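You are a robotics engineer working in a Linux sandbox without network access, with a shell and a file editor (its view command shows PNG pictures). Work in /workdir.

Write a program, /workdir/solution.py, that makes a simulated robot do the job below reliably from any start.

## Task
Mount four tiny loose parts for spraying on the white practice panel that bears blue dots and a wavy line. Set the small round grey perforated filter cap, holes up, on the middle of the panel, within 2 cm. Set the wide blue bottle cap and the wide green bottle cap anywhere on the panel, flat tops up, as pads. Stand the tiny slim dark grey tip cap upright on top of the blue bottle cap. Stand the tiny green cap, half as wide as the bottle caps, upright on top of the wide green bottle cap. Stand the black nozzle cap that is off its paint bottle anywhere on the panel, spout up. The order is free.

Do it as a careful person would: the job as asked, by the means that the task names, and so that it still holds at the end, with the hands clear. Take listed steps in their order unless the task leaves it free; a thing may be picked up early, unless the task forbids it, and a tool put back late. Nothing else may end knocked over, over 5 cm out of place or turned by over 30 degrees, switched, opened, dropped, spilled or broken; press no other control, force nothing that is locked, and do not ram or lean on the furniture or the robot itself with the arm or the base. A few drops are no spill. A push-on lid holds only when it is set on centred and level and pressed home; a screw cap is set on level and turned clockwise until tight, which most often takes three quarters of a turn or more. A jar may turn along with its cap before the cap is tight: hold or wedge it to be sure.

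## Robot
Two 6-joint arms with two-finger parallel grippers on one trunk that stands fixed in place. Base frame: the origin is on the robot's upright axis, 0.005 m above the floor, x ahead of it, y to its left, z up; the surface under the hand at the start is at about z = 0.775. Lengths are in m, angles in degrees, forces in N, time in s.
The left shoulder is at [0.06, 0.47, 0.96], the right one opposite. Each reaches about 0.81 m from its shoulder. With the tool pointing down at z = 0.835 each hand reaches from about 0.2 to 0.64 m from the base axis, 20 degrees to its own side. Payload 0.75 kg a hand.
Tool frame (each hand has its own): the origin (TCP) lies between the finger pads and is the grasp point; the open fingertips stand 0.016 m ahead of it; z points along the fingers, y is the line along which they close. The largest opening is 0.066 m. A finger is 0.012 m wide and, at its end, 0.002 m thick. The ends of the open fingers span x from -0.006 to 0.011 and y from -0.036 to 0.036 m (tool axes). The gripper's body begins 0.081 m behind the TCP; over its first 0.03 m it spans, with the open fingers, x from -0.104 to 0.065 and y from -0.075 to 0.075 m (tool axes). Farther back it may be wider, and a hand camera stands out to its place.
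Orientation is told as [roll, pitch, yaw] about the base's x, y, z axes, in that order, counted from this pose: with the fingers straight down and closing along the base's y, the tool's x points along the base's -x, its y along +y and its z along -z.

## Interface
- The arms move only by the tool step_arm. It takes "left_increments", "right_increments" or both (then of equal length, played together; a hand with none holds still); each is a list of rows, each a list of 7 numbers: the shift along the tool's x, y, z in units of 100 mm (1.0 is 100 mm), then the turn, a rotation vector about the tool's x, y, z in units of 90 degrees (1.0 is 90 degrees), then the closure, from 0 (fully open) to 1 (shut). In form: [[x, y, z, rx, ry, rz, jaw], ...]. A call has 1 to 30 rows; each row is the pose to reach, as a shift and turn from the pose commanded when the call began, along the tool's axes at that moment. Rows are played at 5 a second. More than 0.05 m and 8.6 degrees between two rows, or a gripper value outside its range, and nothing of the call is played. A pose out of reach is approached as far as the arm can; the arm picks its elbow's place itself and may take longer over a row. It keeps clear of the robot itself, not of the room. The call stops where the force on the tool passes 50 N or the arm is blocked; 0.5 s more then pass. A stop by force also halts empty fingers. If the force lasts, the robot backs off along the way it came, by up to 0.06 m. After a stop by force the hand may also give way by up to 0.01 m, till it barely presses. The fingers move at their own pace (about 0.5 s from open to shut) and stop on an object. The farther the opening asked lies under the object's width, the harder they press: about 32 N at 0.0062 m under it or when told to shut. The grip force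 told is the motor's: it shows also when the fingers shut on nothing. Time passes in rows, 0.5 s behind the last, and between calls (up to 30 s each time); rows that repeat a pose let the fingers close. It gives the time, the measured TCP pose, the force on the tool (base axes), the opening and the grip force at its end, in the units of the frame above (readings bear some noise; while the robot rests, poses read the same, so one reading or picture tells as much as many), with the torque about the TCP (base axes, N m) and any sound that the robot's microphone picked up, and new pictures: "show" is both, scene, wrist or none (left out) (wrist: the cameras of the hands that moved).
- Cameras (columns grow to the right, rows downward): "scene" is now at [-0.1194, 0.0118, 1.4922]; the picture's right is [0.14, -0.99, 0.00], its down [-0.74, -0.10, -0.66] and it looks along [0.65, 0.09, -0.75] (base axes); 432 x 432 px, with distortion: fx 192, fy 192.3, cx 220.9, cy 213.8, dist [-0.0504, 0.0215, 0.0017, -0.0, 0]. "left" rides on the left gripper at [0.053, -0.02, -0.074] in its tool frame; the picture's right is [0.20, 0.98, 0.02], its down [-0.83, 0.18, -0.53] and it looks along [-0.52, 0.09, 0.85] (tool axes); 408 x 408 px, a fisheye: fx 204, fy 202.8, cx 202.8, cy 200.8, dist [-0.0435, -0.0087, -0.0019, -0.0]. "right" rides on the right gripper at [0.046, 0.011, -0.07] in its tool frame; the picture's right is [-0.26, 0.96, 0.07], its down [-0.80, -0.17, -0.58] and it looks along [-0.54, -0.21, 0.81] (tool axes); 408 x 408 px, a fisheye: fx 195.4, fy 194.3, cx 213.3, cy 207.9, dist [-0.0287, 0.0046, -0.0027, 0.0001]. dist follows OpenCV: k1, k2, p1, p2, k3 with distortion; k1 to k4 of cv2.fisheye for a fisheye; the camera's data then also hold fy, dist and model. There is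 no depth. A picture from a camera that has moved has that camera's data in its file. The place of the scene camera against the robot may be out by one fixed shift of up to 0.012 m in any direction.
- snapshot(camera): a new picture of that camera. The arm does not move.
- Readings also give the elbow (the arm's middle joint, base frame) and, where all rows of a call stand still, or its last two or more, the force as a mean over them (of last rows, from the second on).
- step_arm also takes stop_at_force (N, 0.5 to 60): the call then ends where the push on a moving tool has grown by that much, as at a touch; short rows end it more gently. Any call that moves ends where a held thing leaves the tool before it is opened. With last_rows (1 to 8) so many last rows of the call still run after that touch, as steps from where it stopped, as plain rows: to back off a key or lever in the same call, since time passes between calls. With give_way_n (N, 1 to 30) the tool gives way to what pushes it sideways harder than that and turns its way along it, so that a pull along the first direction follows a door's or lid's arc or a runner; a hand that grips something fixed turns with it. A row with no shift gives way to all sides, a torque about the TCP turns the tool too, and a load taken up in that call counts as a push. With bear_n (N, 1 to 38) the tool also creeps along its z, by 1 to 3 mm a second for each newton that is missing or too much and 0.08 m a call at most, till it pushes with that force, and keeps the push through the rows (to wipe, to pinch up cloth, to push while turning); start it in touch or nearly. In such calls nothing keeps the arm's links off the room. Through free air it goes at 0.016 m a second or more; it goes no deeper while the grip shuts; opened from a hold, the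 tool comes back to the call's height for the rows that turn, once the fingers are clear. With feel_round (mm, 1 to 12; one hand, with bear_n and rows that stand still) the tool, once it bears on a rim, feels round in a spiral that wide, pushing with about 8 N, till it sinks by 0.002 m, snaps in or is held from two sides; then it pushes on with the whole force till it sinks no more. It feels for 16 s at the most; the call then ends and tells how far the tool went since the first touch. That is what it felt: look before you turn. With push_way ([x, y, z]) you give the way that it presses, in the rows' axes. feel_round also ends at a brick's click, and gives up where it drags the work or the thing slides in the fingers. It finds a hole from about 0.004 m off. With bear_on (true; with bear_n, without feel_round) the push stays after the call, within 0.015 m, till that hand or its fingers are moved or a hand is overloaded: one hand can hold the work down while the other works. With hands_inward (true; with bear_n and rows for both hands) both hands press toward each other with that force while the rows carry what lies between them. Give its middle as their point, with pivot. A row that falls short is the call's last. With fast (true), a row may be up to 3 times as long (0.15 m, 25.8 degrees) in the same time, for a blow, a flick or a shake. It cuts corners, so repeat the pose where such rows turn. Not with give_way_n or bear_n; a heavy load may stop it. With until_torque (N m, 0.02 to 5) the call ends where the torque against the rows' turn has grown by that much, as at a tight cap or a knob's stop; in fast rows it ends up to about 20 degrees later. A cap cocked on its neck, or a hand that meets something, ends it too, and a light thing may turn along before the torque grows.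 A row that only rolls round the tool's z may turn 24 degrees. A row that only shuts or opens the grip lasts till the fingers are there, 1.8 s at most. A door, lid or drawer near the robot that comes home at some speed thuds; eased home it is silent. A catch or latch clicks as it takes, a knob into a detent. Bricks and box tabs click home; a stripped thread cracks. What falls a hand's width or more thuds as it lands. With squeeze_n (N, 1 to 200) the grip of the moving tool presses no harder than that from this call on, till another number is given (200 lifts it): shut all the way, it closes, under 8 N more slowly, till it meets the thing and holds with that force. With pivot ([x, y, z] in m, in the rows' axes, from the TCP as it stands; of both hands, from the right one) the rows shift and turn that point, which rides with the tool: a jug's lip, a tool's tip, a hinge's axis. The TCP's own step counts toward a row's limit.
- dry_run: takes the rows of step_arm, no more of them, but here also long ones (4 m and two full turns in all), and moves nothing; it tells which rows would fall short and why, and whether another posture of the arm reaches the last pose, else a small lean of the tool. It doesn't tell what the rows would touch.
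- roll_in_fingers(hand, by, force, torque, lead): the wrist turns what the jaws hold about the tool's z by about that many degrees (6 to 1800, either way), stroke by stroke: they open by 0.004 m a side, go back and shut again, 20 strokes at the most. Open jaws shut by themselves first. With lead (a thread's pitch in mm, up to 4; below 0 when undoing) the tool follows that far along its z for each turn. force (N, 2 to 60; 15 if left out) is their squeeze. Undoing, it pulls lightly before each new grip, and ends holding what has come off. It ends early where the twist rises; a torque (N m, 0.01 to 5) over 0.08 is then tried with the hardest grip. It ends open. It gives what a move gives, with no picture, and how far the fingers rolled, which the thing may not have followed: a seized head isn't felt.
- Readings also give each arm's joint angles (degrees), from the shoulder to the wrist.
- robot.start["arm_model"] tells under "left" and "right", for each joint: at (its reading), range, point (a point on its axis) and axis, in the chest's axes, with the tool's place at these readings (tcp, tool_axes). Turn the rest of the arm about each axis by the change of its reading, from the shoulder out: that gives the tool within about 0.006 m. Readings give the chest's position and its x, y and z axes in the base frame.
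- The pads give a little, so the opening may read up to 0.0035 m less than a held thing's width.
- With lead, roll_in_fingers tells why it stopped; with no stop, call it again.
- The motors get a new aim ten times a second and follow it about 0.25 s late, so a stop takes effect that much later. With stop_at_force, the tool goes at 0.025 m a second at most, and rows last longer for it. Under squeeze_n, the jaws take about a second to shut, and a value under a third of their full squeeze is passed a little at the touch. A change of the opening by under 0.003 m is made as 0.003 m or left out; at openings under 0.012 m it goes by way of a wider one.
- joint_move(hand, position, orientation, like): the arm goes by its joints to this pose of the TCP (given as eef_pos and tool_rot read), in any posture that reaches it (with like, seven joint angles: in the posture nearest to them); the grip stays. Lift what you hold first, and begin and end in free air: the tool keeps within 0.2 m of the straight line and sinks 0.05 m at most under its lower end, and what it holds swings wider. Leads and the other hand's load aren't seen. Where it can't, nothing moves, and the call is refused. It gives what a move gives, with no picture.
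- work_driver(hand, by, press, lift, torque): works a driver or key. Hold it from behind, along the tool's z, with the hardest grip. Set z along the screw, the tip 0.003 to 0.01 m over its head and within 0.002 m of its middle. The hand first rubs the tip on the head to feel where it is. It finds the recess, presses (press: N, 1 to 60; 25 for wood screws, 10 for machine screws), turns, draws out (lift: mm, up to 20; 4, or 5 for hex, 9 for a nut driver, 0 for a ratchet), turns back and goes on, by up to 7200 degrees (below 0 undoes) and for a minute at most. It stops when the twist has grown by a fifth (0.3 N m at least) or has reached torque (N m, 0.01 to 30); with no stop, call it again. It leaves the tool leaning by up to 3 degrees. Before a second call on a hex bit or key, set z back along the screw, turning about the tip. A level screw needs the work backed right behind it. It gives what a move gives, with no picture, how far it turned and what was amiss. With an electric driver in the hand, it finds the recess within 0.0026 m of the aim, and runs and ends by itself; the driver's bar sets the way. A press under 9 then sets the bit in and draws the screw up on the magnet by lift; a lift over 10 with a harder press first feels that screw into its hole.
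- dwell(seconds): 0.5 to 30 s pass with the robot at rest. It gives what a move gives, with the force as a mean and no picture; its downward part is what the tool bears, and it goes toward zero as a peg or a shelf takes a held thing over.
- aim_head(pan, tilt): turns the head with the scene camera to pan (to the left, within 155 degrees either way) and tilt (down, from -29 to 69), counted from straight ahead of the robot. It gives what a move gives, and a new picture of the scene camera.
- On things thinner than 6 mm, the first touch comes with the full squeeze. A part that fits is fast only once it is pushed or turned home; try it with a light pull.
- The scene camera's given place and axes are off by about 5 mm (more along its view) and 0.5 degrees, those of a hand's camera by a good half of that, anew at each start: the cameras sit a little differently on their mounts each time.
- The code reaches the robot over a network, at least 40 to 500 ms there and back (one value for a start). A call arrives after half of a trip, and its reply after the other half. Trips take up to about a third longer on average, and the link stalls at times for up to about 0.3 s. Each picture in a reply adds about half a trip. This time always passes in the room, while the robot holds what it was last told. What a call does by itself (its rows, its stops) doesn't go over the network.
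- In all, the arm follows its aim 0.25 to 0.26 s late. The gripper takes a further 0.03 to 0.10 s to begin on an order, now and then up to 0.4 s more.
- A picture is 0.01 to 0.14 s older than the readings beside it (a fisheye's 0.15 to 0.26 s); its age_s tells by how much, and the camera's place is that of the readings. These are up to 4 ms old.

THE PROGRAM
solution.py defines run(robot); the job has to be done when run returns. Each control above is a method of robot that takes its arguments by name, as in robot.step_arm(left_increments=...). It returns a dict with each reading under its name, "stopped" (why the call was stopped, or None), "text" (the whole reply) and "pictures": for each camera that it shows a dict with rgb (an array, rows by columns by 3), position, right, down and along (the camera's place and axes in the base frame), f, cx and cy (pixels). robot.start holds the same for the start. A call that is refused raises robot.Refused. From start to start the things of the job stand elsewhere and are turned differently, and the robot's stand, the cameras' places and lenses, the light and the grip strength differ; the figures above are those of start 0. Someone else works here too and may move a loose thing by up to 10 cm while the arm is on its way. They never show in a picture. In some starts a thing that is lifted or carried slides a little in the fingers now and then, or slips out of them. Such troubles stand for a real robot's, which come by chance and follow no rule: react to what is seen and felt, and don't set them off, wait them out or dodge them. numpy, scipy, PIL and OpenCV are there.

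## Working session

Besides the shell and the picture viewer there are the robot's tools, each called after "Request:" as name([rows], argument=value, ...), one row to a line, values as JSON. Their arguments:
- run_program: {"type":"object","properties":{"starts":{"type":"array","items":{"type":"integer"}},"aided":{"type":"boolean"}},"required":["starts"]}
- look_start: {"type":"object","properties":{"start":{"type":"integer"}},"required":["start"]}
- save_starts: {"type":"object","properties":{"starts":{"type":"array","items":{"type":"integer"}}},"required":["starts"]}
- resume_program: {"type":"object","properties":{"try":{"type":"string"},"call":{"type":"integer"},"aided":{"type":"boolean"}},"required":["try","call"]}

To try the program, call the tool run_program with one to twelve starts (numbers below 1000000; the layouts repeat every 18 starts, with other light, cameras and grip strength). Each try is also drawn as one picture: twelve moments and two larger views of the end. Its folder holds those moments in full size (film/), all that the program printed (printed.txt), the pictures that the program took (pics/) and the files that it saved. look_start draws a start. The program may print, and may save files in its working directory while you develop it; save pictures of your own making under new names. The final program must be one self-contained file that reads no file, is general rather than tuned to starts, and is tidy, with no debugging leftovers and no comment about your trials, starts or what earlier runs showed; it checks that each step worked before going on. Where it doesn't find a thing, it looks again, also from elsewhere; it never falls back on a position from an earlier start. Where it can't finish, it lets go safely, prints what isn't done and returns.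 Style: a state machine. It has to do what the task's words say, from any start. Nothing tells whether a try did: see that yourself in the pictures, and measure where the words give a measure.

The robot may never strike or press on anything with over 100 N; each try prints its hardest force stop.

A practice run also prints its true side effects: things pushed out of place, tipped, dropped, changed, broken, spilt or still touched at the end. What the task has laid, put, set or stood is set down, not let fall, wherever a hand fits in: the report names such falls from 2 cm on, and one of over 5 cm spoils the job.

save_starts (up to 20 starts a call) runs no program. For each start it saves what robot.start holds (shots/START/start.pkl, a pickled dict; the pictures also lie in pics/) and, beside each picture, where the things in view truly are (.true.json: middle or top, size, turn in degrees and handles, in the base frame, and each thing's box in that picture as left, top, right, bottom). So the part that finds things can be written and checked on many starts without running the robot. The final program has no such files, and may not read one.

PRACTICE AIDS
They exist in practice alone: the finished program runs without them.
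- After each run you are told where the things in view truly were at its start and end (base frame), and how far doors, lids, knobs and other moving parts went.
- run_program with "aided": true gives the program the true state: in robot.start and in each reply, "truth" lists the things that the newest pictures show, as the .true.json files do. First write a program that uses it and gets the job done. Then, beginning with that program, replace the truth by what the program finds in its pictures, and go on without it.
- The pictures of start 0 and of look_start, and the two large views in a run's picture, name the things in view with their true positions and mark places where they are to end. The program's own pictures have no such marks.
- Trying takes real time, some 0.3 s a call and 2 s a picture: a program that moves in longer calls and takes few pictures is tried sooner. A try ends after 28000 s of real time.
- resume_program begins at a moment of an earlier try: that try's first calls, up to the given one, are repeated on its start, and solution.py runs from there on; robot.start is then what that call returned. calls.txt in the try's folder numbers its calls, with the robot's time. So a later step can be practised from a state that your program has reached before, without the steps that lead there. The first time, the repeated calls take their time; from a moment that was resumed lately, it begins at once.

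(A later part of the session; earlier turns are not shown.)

View /workdir/v/a.png

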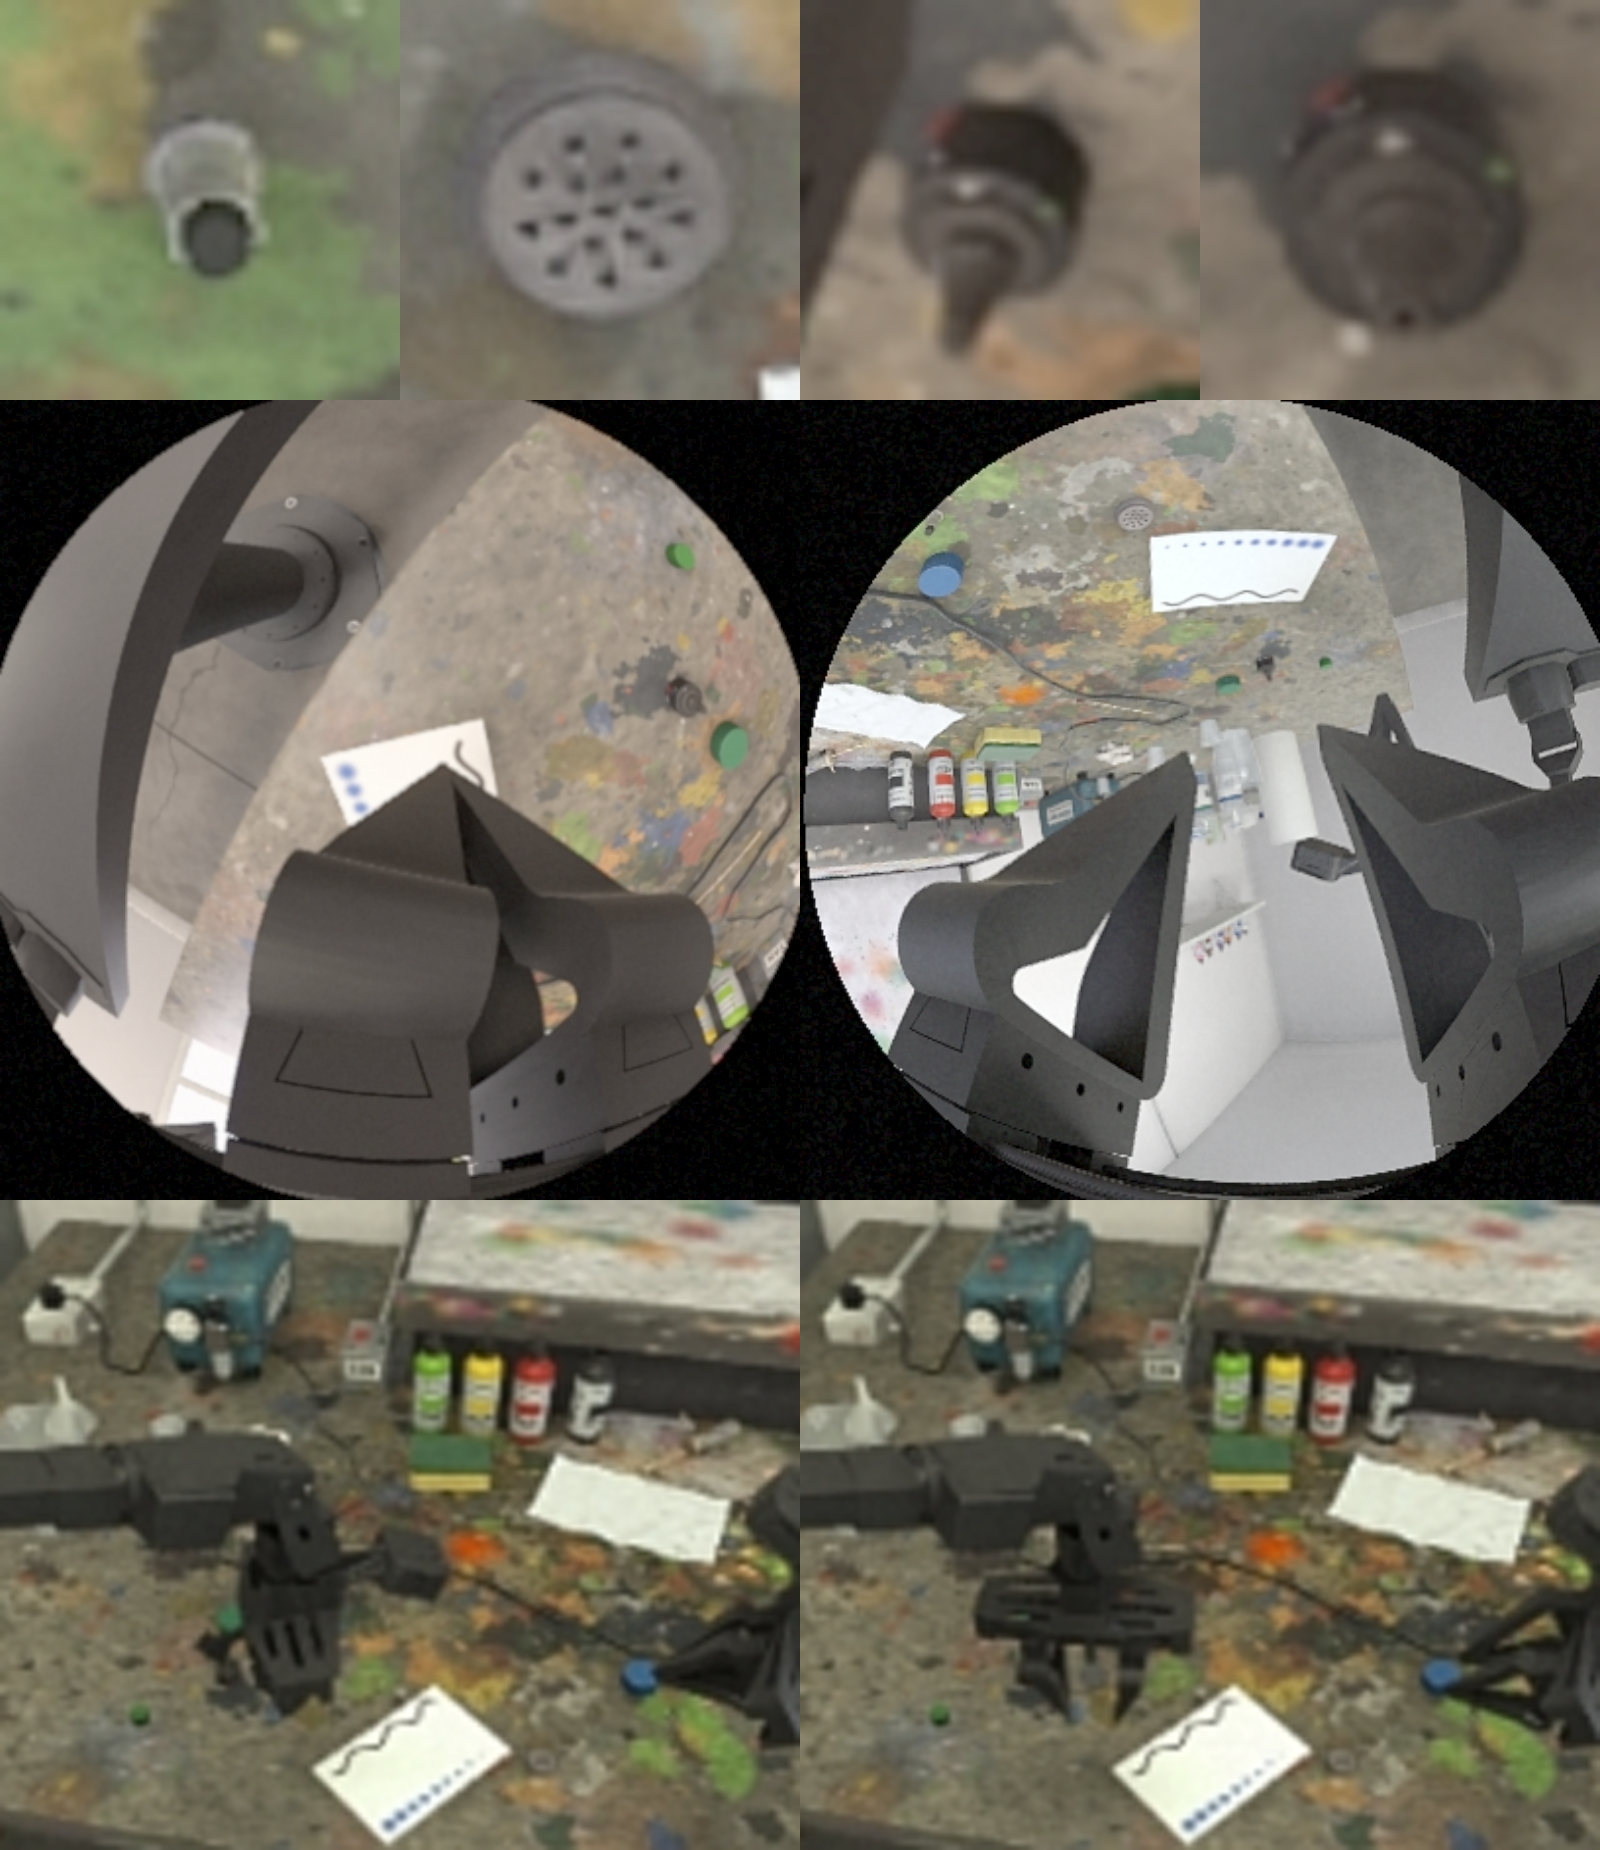

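```bash
cd /workdir; cat > kin.py <<'E'
import numpy as np
from scipy.spatial.transform import Rotation as Rot
R0=np.diag([-1.,1,-1])
def rot(rpy): return Rot.from_euler('xyz',rpy,degrees=True).as_matrix()@R0
def rv(v): return Rot.from_rotvec(v).as_matrix()
def lg(R): return Rot.from_matrix(R).as_rotvec()
class Kin:
    def __init__(s,start,h):
        m=start['arm_model'][h]; k=[0,1,3,4,5,6]; s.k=k
        C=np.array(start['chest position'])
        s.at=np.radians(m['at'])[k]; s.pt=np.array(m['point'])[k]+C; s.ax=np.array(m['axis'])[k]; s.ax/=np.linalg.norm(s.ax,axis=1)[:,None]
        s.tcp=np.array(m['tcp'])+C; s.R=Rot.from_matrix(np.array(m['tool_axes']).T).as_matrix()
    def fk(s,q,jac=False):
        R=np.eye(3);t=np.zeros(3);A=[];P=[]
        for a,p,d in zip(s.ax,s.pt,q-s.at):
            A.append(R@a);P.append(R@p+t)
            Q=rv(a*d); t=t+R@(p-Q@p); R=R@Q
        p=R@s.tcp+t
        if jac:
            A=np.array(A);return p,R@s.R,np.vstack([np.cross(A,p-np.array(P)).T,A.T])
        return p,R@s.R
    def ik(s,p,R,q):
        for i in range(30):
            pp,RR,J=s.fk(q,True); e=np.r_[p-pp,lg(R@RR.T)]
            if np.abs(e).max()<1e-6:break
            q=q+np.clip(np.linalg.solve(J.T@J+1e-6*np.eye(6),J.T@e),-.3,.3)
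        return q
E
cat > a1.py <<'E'
from kin import *
import pickle
np.set_printoptions(precision=2,suppress=True,linewidth=200)
for s in (0,16):
  log=pickle.load(open(f'runs/005_start{s}/log.pkl','rb'))
  for h in('left',):
    K=Kin(log[0][2],h)
    for t,c,r in log[1:]:
        qm=np.radians(r[h+'_joint angles'])[K.k]
        qc=K.ik(*c[h],qm); q=K.ik(np.array(r[h+'_eef_pos']),rot(r[h+'_tool_rot']),qm)
        print(t,np.degrees(q),np.degrees(qc-q),np.degrees(q-qm))
E
python3 a1.py
cat > solution.py <<E
$(cat kin.py)
import pickle
SH={'left':np.array([.06,.47]),'right':np.array([.06,-.47])}
def ori(h,xy,lean=0,dyaw=0):
    d=np.array(xy[:2])-SH[h]
    return rot([0,-lean,np.degrees(np.arctan2(d[1],d[0]))+dyaw])
def run(robot):
    log=[('start',None,robot.start)]
    K={h:Kin(robot.start,h) for h in SH}
    cmd={}
    for h,sg in(('left',1),('right',-1)):
        p=np.array([.33,.2*sg,.92]);R=ori(h,p,10)
        r=robot.joint_move(hand=h,position=p.tolist(),orientation=Rot.from_matrix(R@R0).as_euler('xyz',degrees=True).tolist())
        cmd[h]=(p,R)
    print(r['text'])
    log.append(('jm',dict(cmd),r))
    def go(tag,goals,jaw=0,show=None,hold=0):
        n=1;dl={}
        for h,(p,R) in goals.items():
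            p0,Rc=cmd[h]
            d=Rc.T@(np.array(p)-p0); r=Rot.from_matrix(Rc.T@R).as_rotvec()
            dl[h]=(d,r); n=max(n,int(np.ceil(np.linalg.norm(d)/.03)),int(np.ceil(np.degrees(np.linalg.norm(r))/7)))
            cmd[h]=(np.array(p),R)
        kw={}
        for h,(d,r) in dl.items():
            kw[h+'_increments']=[[*map(float,d*10*t),*map(float,r*2/np.pi*t),jaw] for t in list(np.arange(1,n+1)/n)+[1]*hold]
        if show: kw['show']=show
        r=robot.step_arm(**kw)
        log.append((tag,dict(cmd),r))
        return r
    base={'left':np.array([.46,.16,.89]),'right':np.array([.33,-.22,.89])}
    r=go('base',{h:(base[h],ori(h,base[h],10)) for h in SH})
    q0={h:K[h].ik(*cmd[h],np.radians(r[h+'_joint angles'])[K[h].k]) for h in SH}
    for i in range(3): log.append(('dwell',dict(cmd),robot.dwell(seconds=2)))
    for a in list(np.arange(0,2.6,.25))+list(np.arange(2.25,-2.6,-.25))+list(np.arange(-2.25,1.1,.25)):
        go('sweep',{h:K[h].fk(q0[h]+np.radians(a)*np.array([1,1,-1,1,1,1])) for h in SH})
    for i in range(3): log.append(('dwell',dict(cmd),robot.dwell(seconds=2)))
    rng=np.random.default_rng(0)
    for i in range(40):
        g={}
        for h,sg in(('left',1),('right',-1)):
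            rr=rng.uniform(.25,.58);az=rng.uniform(.3,.6)
            p=np.array([.06+rr*np.cos(az),sg*(.47-rr*np.sin(az)),rng.uniform(.87,.93)])
            if h=='left': p[1]=min(p[1],.25)
            g[h]=(p,ori(h,p,rng.uniform(8,25)))
        go('rand',g)
    print(robot.dry_run(left_increments=[[0,0,0,0,0,0,0]])['text'])
    print(robot.dry_run(left_increments=[[-5,0,0,0,0,0,0]]))
    pickle.dump(log,open('log.pkl','wb'))
E
```

```text
sv0 [ 32.62 -17.05 136.71   0.15  50.89  -0.21] [-0.17 -0.86  0.5  -0.14 -0.15  0.15] [ 0.02 -0.05  0.01  0.05 -0.01 -0.01]
sv1 [ 26.56  -0.75 118.7    0.61  51.5   -0.86] [-0.01  0.71 -0.17 -0.61  0.05  0.8 ] [ 0.06 -0.05 -0.    0.01  0.1   0.04]
sv2 [26.41 14.41 98.29  0.68 56.86 -0.8 ] [ 0.15  0.81 -0.57 -0.68  0.25  0.75] [ 0.01 -0.09  0.09 -0.02 -0.04 -0.  ]
sv3 [35.37 27.16 78.25  0.12 64.34 -0.12] [ 0.16  0.62 -0.41 -0.12  0.09  0.07] [-0.03 -0.04 -0.05 -0.08  0.04  0.08]
sv4 [ 42.    14.03 101.33   0.    55.88  -0.05] [ 0.19 -1.45  0.28  0.   -0.02  0.  ] [-0.   -0.07  0.03  0.   -0.02 -0.05]
sv5 [ 51.6    1.06 118.16  -0.09  51.82  -0.18] [ 0.24 -1.39  0.73  0.09 -0.34  0.14] [ 0.   -0.04  0.06  0.01  0.02  0.02]
sv6 [61.69 17.67 93.37 -0.37 58.41  0.23] [ 0.1   0.69 -0.42  0.37  0.33 -0.27] [-0.01 -0.03 -0.03  0.03  0.11 -0.07]
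sv7 [52.21 28.18 76.47 -0.18 65.3  -0.15] [-0.18  0.37  0.08  0.18 -0.35  0.11] [ 0.01 -0.02  0.07  0.02 -0.    0.05]
sv8 [45.22 37.98 59.47 -0.21 72.09  0.04] [-0.22  0.61 -0.32  0.21  0.21 -0.09] [ 0.02 -0.02 -0.03 -0.01 -0.01  0.04]
near [32.48 24.87 91.38  0.09 55.5   0.08] [-0.29 -1.95  0.57 -0.09 -0.33 -0.13] [-0.02 -0.03  0.08 -0.11 -0.    0.08]
near [32.39 25.64 93.51  0.13 50.2  -0.13] [-0.21  0.36  0.86 -0.13 -0.51  0.08] [-0.01 -0.06  0.01  0.03 -0.   -0.03]
near [ 28.4    9.67 113.87   0.16  47.71  -0.24] [-0.2  -1.47  0.51 -0.15 -0.24  0.19] [-0.1  -0.03 -0.03  0.06  0.11 -0.14]
near [ 28.36  11.46 116.38   0.04  41.4   -0.21] [-0.16  0.69  0.47 -0.04 -0.36  0.16] [-0.04 -0.04 -0.02  0.04  0.1  -0.01]
near [27.8  32.07 76.01  0.4  61.77 -0.53] [-0.09  0.42 -0.22 -0.4  -0.01  0.47] [ 0.   -0.03  0.01  0.    0.07  0.07]
near [27.76 34.6  77.9   0.43 56.95 -0.61] [-0.05  0.45  0.52 -0.43 -0.37  0.56] [-0.04 -0.1   0.1   0.03 -0.05 -0.01]
shut [ 52.1   21.27  88.24  -0.12  72.18 -17.7 ] [ 0.26 -1.69  0.19  0.11 -0.14  0.02] [ 0.   -0.03 -0.06 -0.02  0.08  0.  ]
half [52.31 21.15 88.27 -0.21 72.07 52.32] [ 0.03 -1.57  0.17  0.25 -0.05 -0.04] [ 0.01  0.05 -0.03 -0.01  0.07 -0.08]
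sv0 [ 32.8  -17.43 137.03   0.35  50.74   0.52] [-0.34 -0.42  0.19 -0.34 -0.06 -0.58] [-0.   -0.03  0.03  0.05 -0.06  0.02]
sv1 [ 26.41  -1.08 119.79   0.8   50.84  -0.65] [ 0.15  1.09 -1.26 -0.79  0.67  0.59] [ 0.01  0.02 -0.01  0.   -0.06  0.05]
sv2 [26.52 14.11 98.76  0.74 56.78 -0.53] [ 0.04  1.14 -1.04 -0.73  0.3   0.48] [ 0.02  0.01 -0.04 -0.06 -0.02 -0.03]
sv3 [35.44 27.07 78.44  0.31 64.44 -0.05] [ 0.1   0.73 -0.6  -0.31 -0.04 -0.01] [ 0.04 -0.03  0.04  0.01  0.04  0.05]
sv4 [ 41.74  13.66 101.48   0.26  56.01  -0.25] [ 0.44 -1.04  0.12 -0.25 -0.18  0.2 ] [ 0.04 -0.04  0.08 -0.04 -0.09  0.05]
sv5 [ 51.45   0.54 118.7    0.33  51.51  -0.6 ] [ 0.39 -0.83  0.19 -0.33 -0.06  0.55] [-0.05  0.04 -0.    0.03  0.01 -0.  ]
sv6 [61.54 17.66 93.31 -0.26 58.47  0.23] [ 0.24  0.74 -0.37  0.26  0.23 -0.28] [-0.06  0.06  0.01  0.04 -0.03 -0.07]
sv7 [51.94 27.92 76.9   0.04 64.73 -0.22] [ 0.09  0.66 -0.35 -0.03  0.19  0.17] [-0.06 -0.08  0.1   0.04  0.03 -0.02]
sv8 [45.23 38.06 59.57  0.12 72.22 -0.15] [-0.23  0.55 -0.41 -0.12  0.06  0.1 ] [ 0.03 -0.04  0.07  0.02  0.02  0.05]
near [43.79 22.11 93.15  0.3  56.29 -0.52] [-0.09 -1.61  0.65 -0.3  -0.54  0.47] [-0.01  0.01  0.05  0.   -0.11 -0.02]
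near [43.69 22.64 96.16  0.29 50.55 -0.34] [ 0.01  0.87  0.26 -0.28 -0.43  0.29] [-0.01  0.04  0.06 -0.01 -0.05 -0.04]
near [ 61.08  14.94 103.71  -0.54  52.19   0.46] [ 0.04 -0.91  0.05  0.54  0.05 -0.51] [-0.02 -0.06  0.01 -0.04 -0.01  0.06]
near [ 61.11  16.68 106.13  -0.44  46.33   0.36] [ 0.    0.72  0.24  0.44 -0.06 -0.41] [ 0.01 -0.02 -0.07  0.06  0.03 -0.04]
near [36.15 30.5  76.59  0.37 62.86 -0.37] [-0.13  0.31  0.16 -0.37 -0.37  0.31] [-0.05 -0.   -0.01 -0.03  0.06  0.03]
near [36.09 32.66 78.82  0.38 57.97 -0.36] [-0.08  0.61  0.76 -0.38 -0.77  0.3 ] [-0.01  0.06 -0.08 -0.02  0.07  0.04]
shut [ 52.09  20.74  88.2    0.04  71.96 -17.57] [ 0.26 -1.13  0.23 -0.05  0.05 -0.12] [-0.01  0.04  0.   -0.06  0.06  0.03]
half [52.21 20.7  88.28  0.01 71.9  52.16] [ 0.13 -1.08  0.13  0.04  0.09  0.12] [-0.09  0.    0.08  0.01 -0.1  -0.04]
```

Request:
run_program(starts=[3,5])

```text
start 3: the program ran to its end; ended at 138 s after 96 calls; force stops 0; side effects: none; picture: runs/006_start3/film.png
truly, at the start (base frame, m): filter cap middle [0.357, -0.064, 0.777], turned -106.0 degrees; practice panel middle [0.325, 0.066, 0.774], turned 73.0 degrees; bottle cap middle [0.525, -0.135, 0.781], turned -68.0 degrees; bottle cap middle [0.479, 0.251, 0.781], turned -115.0 degrees; small tip cap middle [0.452, -0.129, 0.783], turned 162.0 degrees; spare green cap middle [0.407, 0.173, 0.779], turned -22.0 degrees; nozzle cap middle [0.403, 0.23, 0.789], turned -42.0 degrees; used cotton swab middle [0.635, 0.198, 0.774], turned -80.0 degrees; kitchen roll middle [0.455, 0.547, 0.88], turned 59.0 degrees; air hose middle [0.662, 0.102, 0.781]; mixing cup middle [0.635, 0.4, 0.793], turned -100.0 degrees; measuring jug middle [0.605, 0.526, 0.831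], turned -42.0 degrees
truly, at the end (base frame, m): filter cap middle [0.357, -0.064, 0.777], turned -106.0 degrees; practice panel middle [0.325, 0.066, 0.774], turned 73.0 degrees; bottle cap middle [0.525, -0.135, 0.781], turned -68.0 degrees; bottle cap middle [0.479, 0.251, 0.781], turned -115.0 degrees; small tip cap middle [0.452, -0.129, 0.783], turned 162.0 degrees; spare green cap middle [0.407, 0.173, 0.779], turned -22.0 degrees; nozzle cap middle [0.403, 0.23, 0.789], turned -42.0 degrees; airbrush needle stop middle [0.649, -0.294, 0.778], turned to 0.0 degrees (shut 0.0, open 360.0); airbrush middle [0.649, -0.359, 0.781], turned -78.0 degrees; used cotton swab middle [0.635, 0.198, 0.774], turned -80.0 degrees; mixing cup middle [0.635, 0.4, 0.793], turned -100.0 degrees; detail brush middle [0.727, -0.363, 0.775], turned 175.0 degrees; air hose middle [0.662, 0.102, 0.781]; round squeeze bottle middle [0.785, -0.324, 0.837], turned -84.0 degrees; nozzle cap middle [0.785, -0.324, 0.913], turned -84.0 degrees; cleaning pot lid middle [0.745, -0.454, 0.829], turned -89.0 degrees
truly, parts that move: airbrush needle stop turns from 0 (shut) to 360 (open) degrees: 0 at the start, 0 to 0 on the way, 0 at the end
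time_s: 3.2
left_eef_pos: [0.3294, 0.2023, 0.9078]
left_tool_rot: [0.1, -8.2, -44.9]
left_contact_force: [10.0, -9.8, -1.3]
left_moment: [0.33, 0.21, -0.03]
left_width: 0.0659
left_finger_force: 0.1
left_joint angles: [44.9, 5.9, 0.0, 113.4, -0.1, 52.6, 0.0]
left_elbow: [0.1241, 0.407, 1.2521]
right_eef_pos: [0.3287, -0.1998, 0.9079]
right_tool_rot: [0.0, -7.9, 45.0]
right_contact_force: [11.3, 12.1, -1.0]
right_moment: [-0.25, 0.19, -0.02]
right_width: 0.0659
right_finger_force: 0.1
right_joint angles: [45.2, 6.2, 0.0, 113.0, 0.0, 53.0, 0.1]
right_elbow: [0.125, -0.4049, 1.2518]
chest position: [0.0001, 0.0001, 0.9601]
chest axes: [[1.0, 0.0, 0.0], [0.0, 1.0, 0.0], [0.0, 0.0, 1.0]]
head pan, tilt: [12.8, 53.4]
every row is in reach
{'stopped': None, 'text': 'left hand would fall short: row 1 (row 1: the arm is stretched; short by 0.384 m and 0.0 degrees; no clear posture reaches the last pose from here)', 'left hand would fall short': 'row 1 (row 1: the arm is stretched; short by 0.384 m and 0.0 degrees; no clear posture reaches the last pose from here)', 'pictures': {}}

start 5: the program ran to its end; ended at 158 s after 96 calls; force stops 0; side effects: none; picture: runs/006_start5/film.png
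truly, at the start (base frame, m): filter cap middle [0.517, -0.256, 0.784], turned -38.0 degrees; practice panel middle [0.381, 0.027, 0.782], turned -128.0 degrees; bottle cap middle [0.508, -0.167, 0.788], turned -50.0 degrees; bottle cap middle [0.489, 0.211, 0.788], turned -118.0 degrees; small tip cap middle [0.442, -0.22, 0.79], turned 46.0 degrees; spare green cap middle [0.325, 0.249, 0.787], turned -101.0 degrees; nozzle cap middle [0.418, 0.225, 0.797], turned -49.0 degrees; mixing cup middle [0.6, 0.379, 0.8], turned -43.0 degrees; used cotton swab middle [0.64, 0.16, 0.782], turned -84.0 degrees; air hose middle [0.659, 0.067, 0.789]; airbrush needle stop middle [0.625, -0.332, 0.786], turned to 0.0 degrees (shut 0.0, open 360.0); measuring jug middle [0.656, 0.487, 0.838], turned -117.0 degrees; used paper wad middle [0.779, 0.293, 0.794]; airbrush middle [0.621, -0.398, 0.789], turned -81.0 degrees; mixing cup middle [0.75, 0.433, 0.8], turned -108.0 degrees; nozzle cap middle [0.76, -0.37, 0.92], turned -87.0 degrees
truly, at the end (base frame, m): filter cap middle [0.517, -0.256, 0.784], turned -38.0 degrees; practice panel middle [0.381, 0.027, 0.782], turned -128.0 degrees; bottle cap middle [0.508, -0.167, 0.788], turned -50.0 degrees; bottle cap middle [0.489, 0.211, 0.788], turned -118.0 degrees; small tip cap middle [0.442, -0.22, 0.79], turned 46.0 degrees; spare green cap middle [0.325, 0.249, 0.787], turned -101.0 degrees; nozzle cap middle [0.418, 0.225, 0.797], turned -49.0 degrees; airbrush needle stop middle [0.625, -0.332, 0.786], turned to 0.0 degrees (shut 0.0, open 360.0); airbrush middle [0.621, -0.398, 0.789], turned -81.0 degrees; mixing cup middle [0.6, 0.379, 0.8], turned -43.0 degrees; used cotton swab middle [0.64, 0.16, 0.782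], turned -84.0 degrees; air hose middle [0.659, 0.067, 0.789]; round squeeze bottle middle [0.76, -0.37, 0.845], turned -87.0 degrees; nozzle cap middle [0.76, -0.37, 0.92], turned -87.0 degrees; used paper wad middle [0.779, 0.293, 0.794]; measuring jug middle [0.656, 0.487, 0.838], turned -117.0 degrees
truly, parts that move: airbrush needle stop turns from 0 (shut) to 360 (open) degrees: 0 at the start, 0 to 0 on the way, 0 at the end; paint mixer shaft turns from 0 (shut) to 360 (open) degrees: 0 at the start, 0 to 0 on the way, 0 at the end
time_s: 3.2
left_eef_pos: [0.3288, 0.2019, 0.9071]
left_tool_rot: [0.0, -7.7, -44.4]
left_contact_force: [11.6, -10.9, -1.5]
left_moment: [0.32, 0.41, 0.06]
left_width: 0.066
left_finger_force: 0.1
left_joint angles: [44.9, 6.2, 0.0, 113.1, 0.0, 53.1, 0.5]
left_elbow: [0.125, 0.4049, 1.2521]
right_eef_pos: [0.33, -0.2023, 0.9075]
right_tool_rot: [0.1, -7.7, 44.4]
right_contact_force: [11.3, 10.0, -1.1]
right_moment: [-0.27, 0.25, -0.07]
right_width: 0.066
right_finger_force: 0.0
right_joint angles: [44.7, 6.2, 0.0, 113.0, 0.0, 53.1, 0.3]
right_elbow: [0.125, -0.4051, 1.2519]
chest position: [-0.0, 0.0, 0.96]
chest axes: [[1.0, 0.0, 0.0], [0.0, 1.0, 0.0], [0.0, 0.0, 1.0]]
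head pan, tilt: [7.2, 48.0]
every row is in reach
{'stopped': None, 'text': 'left hand would fall short: row 1 (row 1: the arm is stretched; short by 0.384 m and 0.0 degrees; no clear posture reaches the last pose from here)', 'left hand would fall short': 'row 1 (row 1: the arm is stretched; short by 0.384 m and 0.0 degrees; no clear posture reaches the last pose from here)', 'pictures': {}}
```

```bash
cd /workdir; cat > plot.py <<'E'
import numpy as np, cv2
COL=[(200,0,0),(0,0,220),(0,150,0),(0,140,220),(150,0,150),(0,0,0),(150,150,0),(120,120,120)]
def panel(series,title='',size=(380,280),line=True):
    W,H=size; im=np.full((H,W,3),255,np.uint8)
    X=np.concatenate([s[0] for s in series]);Y=np.concatenate([s[1] for s in series])
    x0,x1,y0,y1=X.min(),X.max()+1e-9,Y.min(),Y.max()+1e-9
    f=lambda x,y:(int(40+(x-x0)/(x1-x0)*(W-50)),int(H-20-(y-y0)/(y1-y0)*(H-40)))
    if y0<0<y1: cv2.line(im,f(x0,0),f(x1,0),(200,200,200))
    for k,s in enumerate(series):
        P=[f(*p) for p in zip(s[0],s[1])]
        for p in P: cv2.circle(im,p,2,COL[k%8],-1)
        if line: cv2.polylines(im,[np.array(P)],False,COL[k%8])
    for t,p in((title,(50,12)),('%.3g'%y1,(0,25)),('%.3g'%y0,(0,H-20)),('%.3g'%x0,(35,H-4)),('%.3g'%x1,(W-45,H-4))): cv2.putText(im,t,p,0,.4,(0,0,0))
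    return im
def grid(ims,n):
    ims=list(ims)
    while len(ims)%n: ims.append(np.zeros_like(ims[0]))
    return np.vstack([np.hstack(ims[i:i+n]) for i in range(0,len(ims),n)])
E
cat > a1.py <<'E'
from kin import *
from plot import *
import pickle
np.set_printoptions(precision=2,suppress=True,linewidth=200)
S=[];Rn=[]
for s in (3,5):
  log=pickle.load(open(f'runs/006_start{s}/log.pkl','rb'))
  for h in('left','right'):
    K=Kin(log[0][2],h);D=[]
    for t,c,r in log[1:]:
        qm=np.radians(r[h+'_joint angles'])[K.k]
        qc=K.ik(*c[h],qm); q=K.ik(np.array(r[h+'_eef_pos']),rot(r[h+'_tool_rot']),qm)
        D.append((t,np.degrees(qc),np.degrees(q),np.hypot(*(np.array(r[h+'_eef_pos'])-K.pt[1])[:2])))
        if t in('dwell','base') and h=='left': print(t,r[h+'_eef_pos'])
    S.append((np.array([d[1] for d in D if d[0]=='sweep']),np.array([d[2] for d in D if d[0]=='sweep'])))
    Rn.append([np.array([d[k] for d in D if d[0]=='rand']) for k in(1,2,3)])
ims=[panel([(c[:,j]-c[0,j],c[:,j]-q[:,j]) for c,q in S],'cmd-q vs cmd j%d'%j) for j in range(6)]
ims+=[panel([(np.diff(q[:,j]),(c[:,j]-q[:,j])[1:]) for c,q,r in Rn],'cmd-q vs step j%d'%j,line=False) for j in range(6)]
ims+=[panel([(r,(c[:,j]-q[:,j])) for c,q,r in Rn],'cmd-q vs reach j%d'%j,line=False) for j in range(6)]
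cv2.imwrite('v/a.png',grid(ims,6))
E
python3 a1.py
```

```text
base [0.454, 0.1617, 0.8835]
dwell [0.4553, 0.1614, 0.8836]
dwell [0.4553, 0.1614, 0.8836]
dwell [0.4553, 0.1614, 0.8836]
dwell [0.4505, 0.1532, 0.8796]
dwell [0.4505, 0.1532, 0.8796]
dwell [0.4505, 0.1532, 0.8796]
base [0.4542, 0.1627, 0.8835]
dwell [0.455, 0.1625, 0.8832]
dwell [0.455, 0.1625, 0.8832]
dwell [0.455, 0.1625, 0.8832]
dwell [0.4506, 0.1523, 0.8793]
dwell [0.4506, 0.1523, 0.8794]
dwell [0.4506, 0.1523, 0.8794]
```

View /workdir/v/a.png

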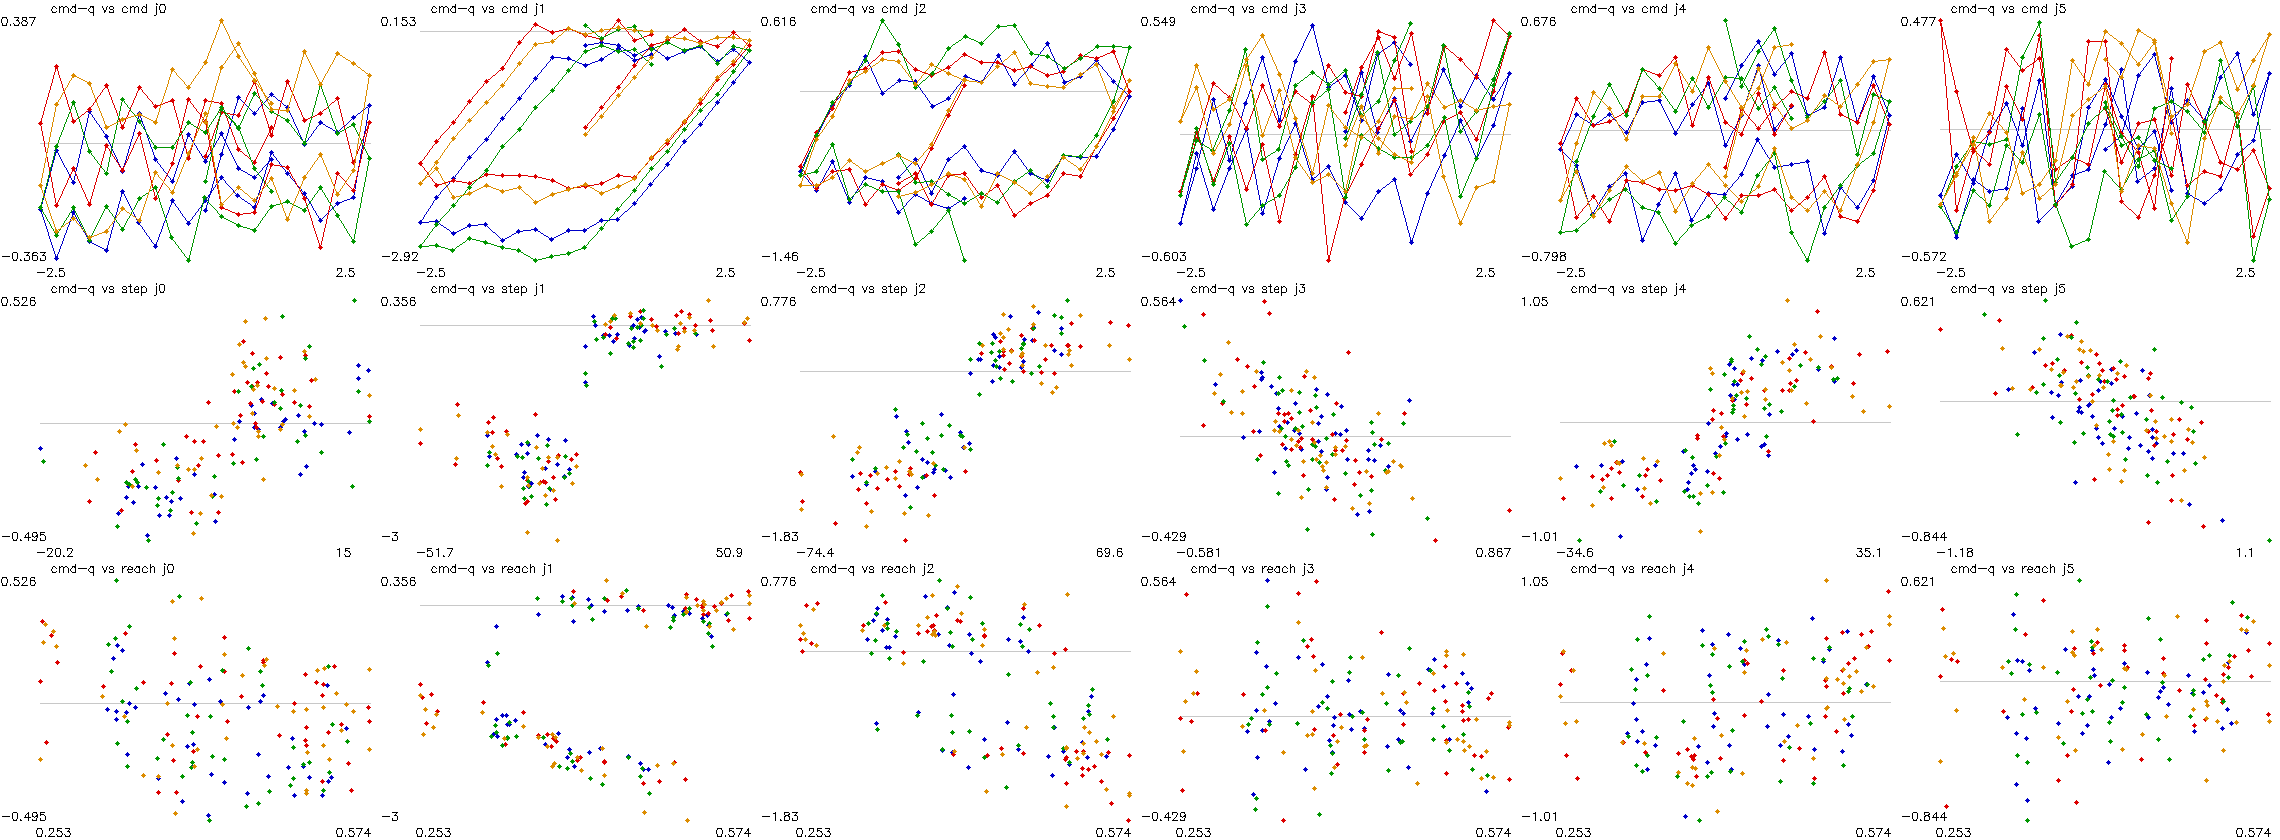

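```bash
cd /workdir; cat > a2.py <<'E'
from kin import *
import pickle,cv2
def proj(p,X):
    r=np.hypot(X[...,0],X[...,1]);t=np.arctan2(r,X[...,2]);k=p['dist']
    td=t*(1+k[0]*t**2+k[1]*t**4+k[2]*t**6+k[3]*t**8)
    return np.stack([p['cx']+p['f']*td*X[...,0]/r,p['cy']+p['fy']*td*X[...,1]/r],-1)
log=pickle.load(open(f'runs/005_start0/log.pkl','rb'))
out=[]
for h in('right',):
    A=np.array([r['pictures'][h]['rgb'] for t,c,r in log[:-2]]).astype(float)
    m=A.mean(0);S=4
    im=cv2.resize((255*(m/255)**.5).astype(np.uint8),None,fx=S,fy=S,interpolation=cv2.INTER_CUBIC)
    r=log[3][2];p=r['pictures'][h];Rc=np.c_[p['right'],p['down'],p['along']];R=rot(r[h+'_tool_rot'])
    for X in([0,.033,.016],[0,-.033,.016],[0,.033,0],[0,-.033,0],[0,0,0]):
        u=proj(p,(R@X+r[h+'_eef_pos']-p['position'])@Rc)
        cv2.circle(im,tuple(((u+.5)*S).astype(int)),3,(255,0,0),-1)
    for k in range(0,408,20):
        cv2.putText(im,str(k),(k*S,110*S),0,.5,(255,255,0));cv2.putText(im,str(k),(0,k*S),0,.5,(255,255,0))
        for j in range(0,408,20): cv2.circle(im,(k*S+2,j*S+2),1,(255,255,0),-1)
    out.append(im[100*S:])
cv2.imwrite('v/a.png',np.vstack(out)[:,:,::-1])
E
python3 a2.py
```

```text
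(no output)
```

View /workdir/v/a.png

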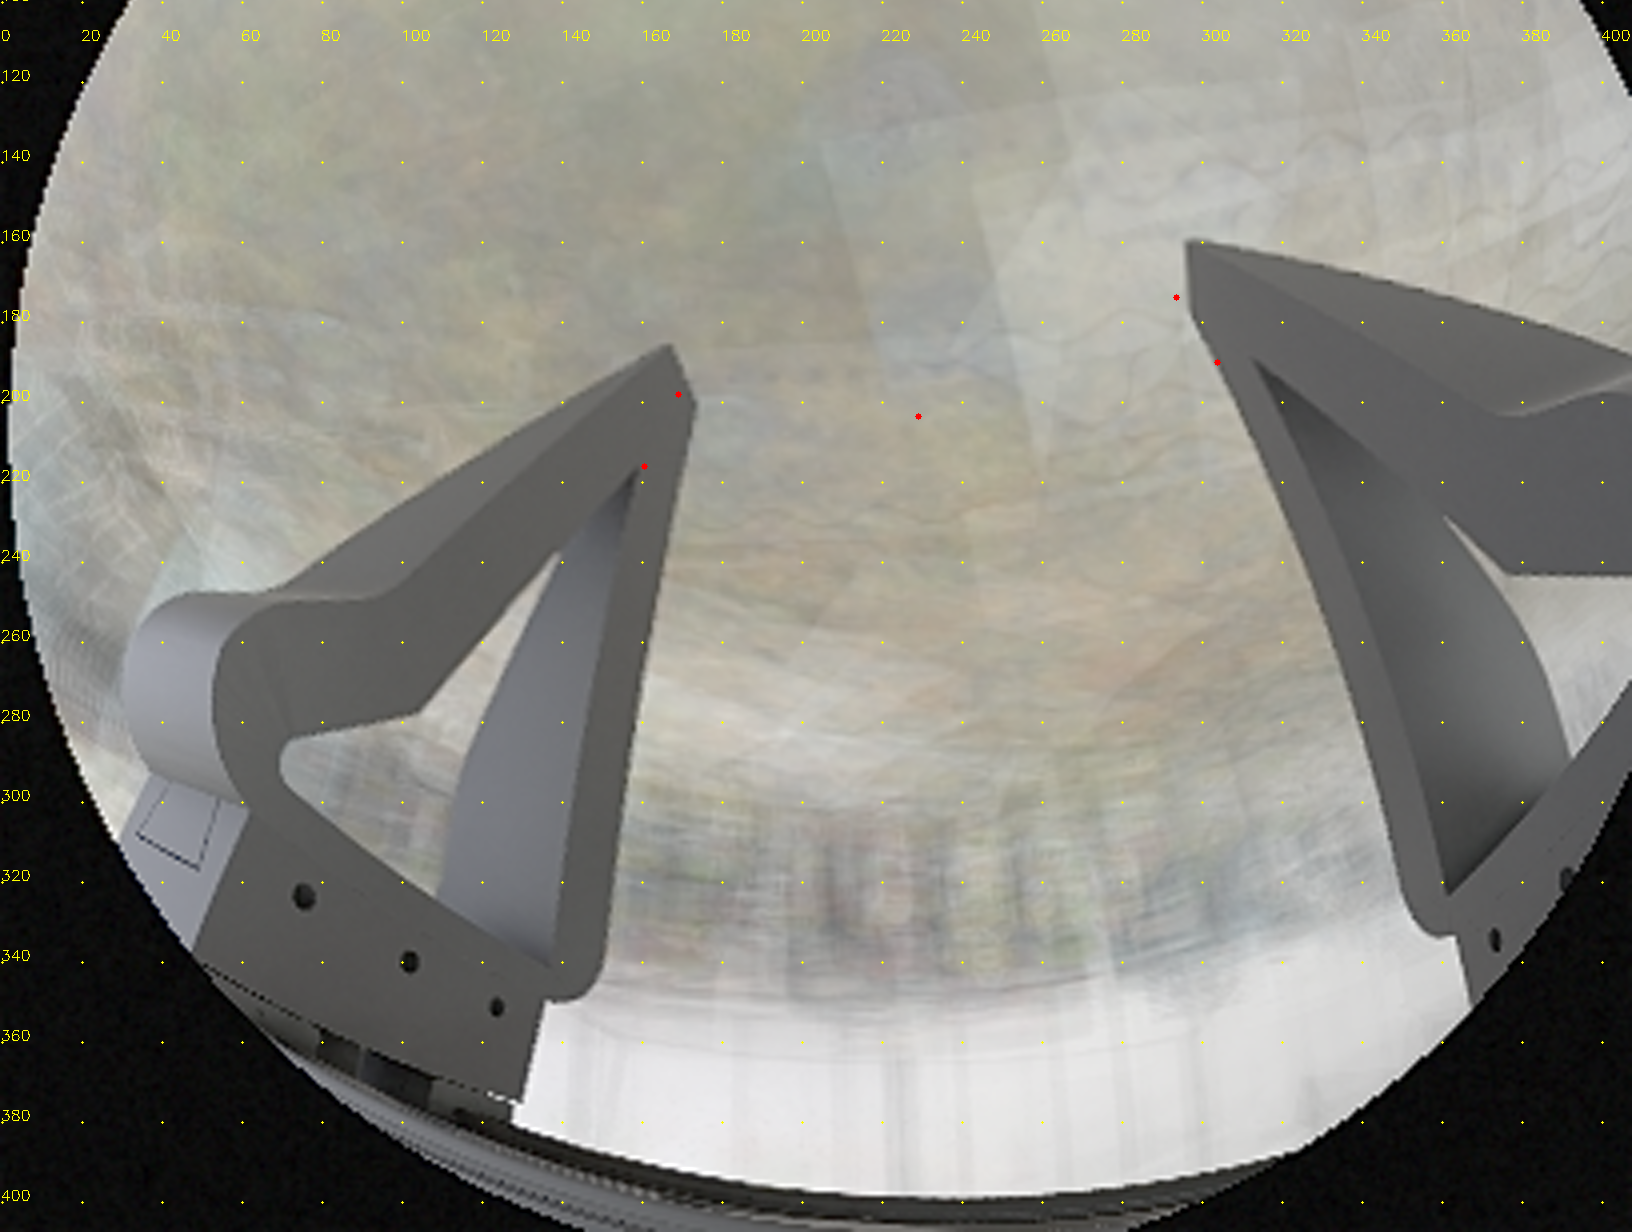

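```bash
cd /workdir; cat > a3.py <<'E'
from kin import *
import pickle,cv2
from scipy.optimize import least_squares
from scipy.ndimage import map_coordinates,gaussian_filter1d
np.set_printoptions(precision=2,suppress=True,linewidth=200)
def proj(p,X):
    r=np.hypot(X[...,0],X[...,1]);t=np.arctan2(r,X[...,2]);k=p['dist']
    td=t*(1+k[0]*t**2+k[1]*t**4+k[2]*t**6+k[3]*t**8)
    return np.stack([p['cx']+p['f']*td*X[...,0]/r,p['cy']+p['fy']*td*X[...,1]/r],-1)
def mount(r,h):
    p=r['pictures'][h];R=rot(r[h+'_tool_rot']);return p,R.T@(p['position']-r[h+'_eef_pos']),R.T@np.c_[p['right'],p['down'],p['along']]
log=pickle.load(open(f'runs/005_start0/log.pkl','rb'))
p,c,Rc=mount(log[3][2],'right')
A=np.array([(670,344),(696,404),(604,960),(388,596),(410,962),(497,1007),(637,468),(420,712)],float)
B=np.array([(1186,239),(1192,315),(1403,895),(1510,415),(1566,880),(1495,940),(1255,360),(1506,573)],float)
A=(A+[0,400]+.5)/4-.5;B=(B+[0,400]+.5)/4-.5
def f(x):
    P=x[1:].reshape(-1,2);cc=c+[0,x[0],0]
    return np.r_[(proj(p,(np.c_[P[:,0],P[:,0]*0-.033,P[:,1]]-cc)@Rc)-A).ravel(),(proj(p,(np.c_[P[:,0],P[:,0]*0+.033,P[:,1]]-cc)@Rc)-B).ravel()]
s=least_squares(f,np.zeros(17));print(s.x[0]*1000,s.x[1:].reshape(-1,2)*1000,s.fun)
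cc=c+[0,s.x[0],0]
for u in [(290,603),(232,635),(212,710),(248,805),(192,955),(520,1100),(545,1000)]:
    u=(np.array(u)+[0,400]+.5)/4-.5
    print(least_squares(lambda x:proj(p,(np.array([x[0],-.033,x[1]])-cc)@Rc)-u,[0,-.03]).x*1000)
E
python3 a3.py
```

```text
-3.1718362562248306 [[  7.79  15.59]
 [ -2.11  15.33]
 [-14.81 -54.19]
 [ 21.95 -42.78]
 [  7.55 -62.84]
 [ -2.19 -62.88]
 [  3.43  -5.66]
 [ 14.6  -46.82]] [ 1.77 -0.62  1.92  0.24 -0.09  0.55 -1.94  0.16 -0.77 -0.33 -0.62 -0.03  1.35  0.25 -0.31  0.4   2.72 -0.34  2.56 -1.06 -0.16 -0.46 -2.04  0.44 -0.85  0.33 -0.76  0.08  1.7  -0.76 -0.41 -0.23]
[ 27.19 -48.57]
[ 29.15 -53.08]
[ 27.77 -57.35]
[ 23.01 -60.26]
[ 22.49 -70.18]
[ -7.79 -69.84]
[ -7.91 -60.31]
```

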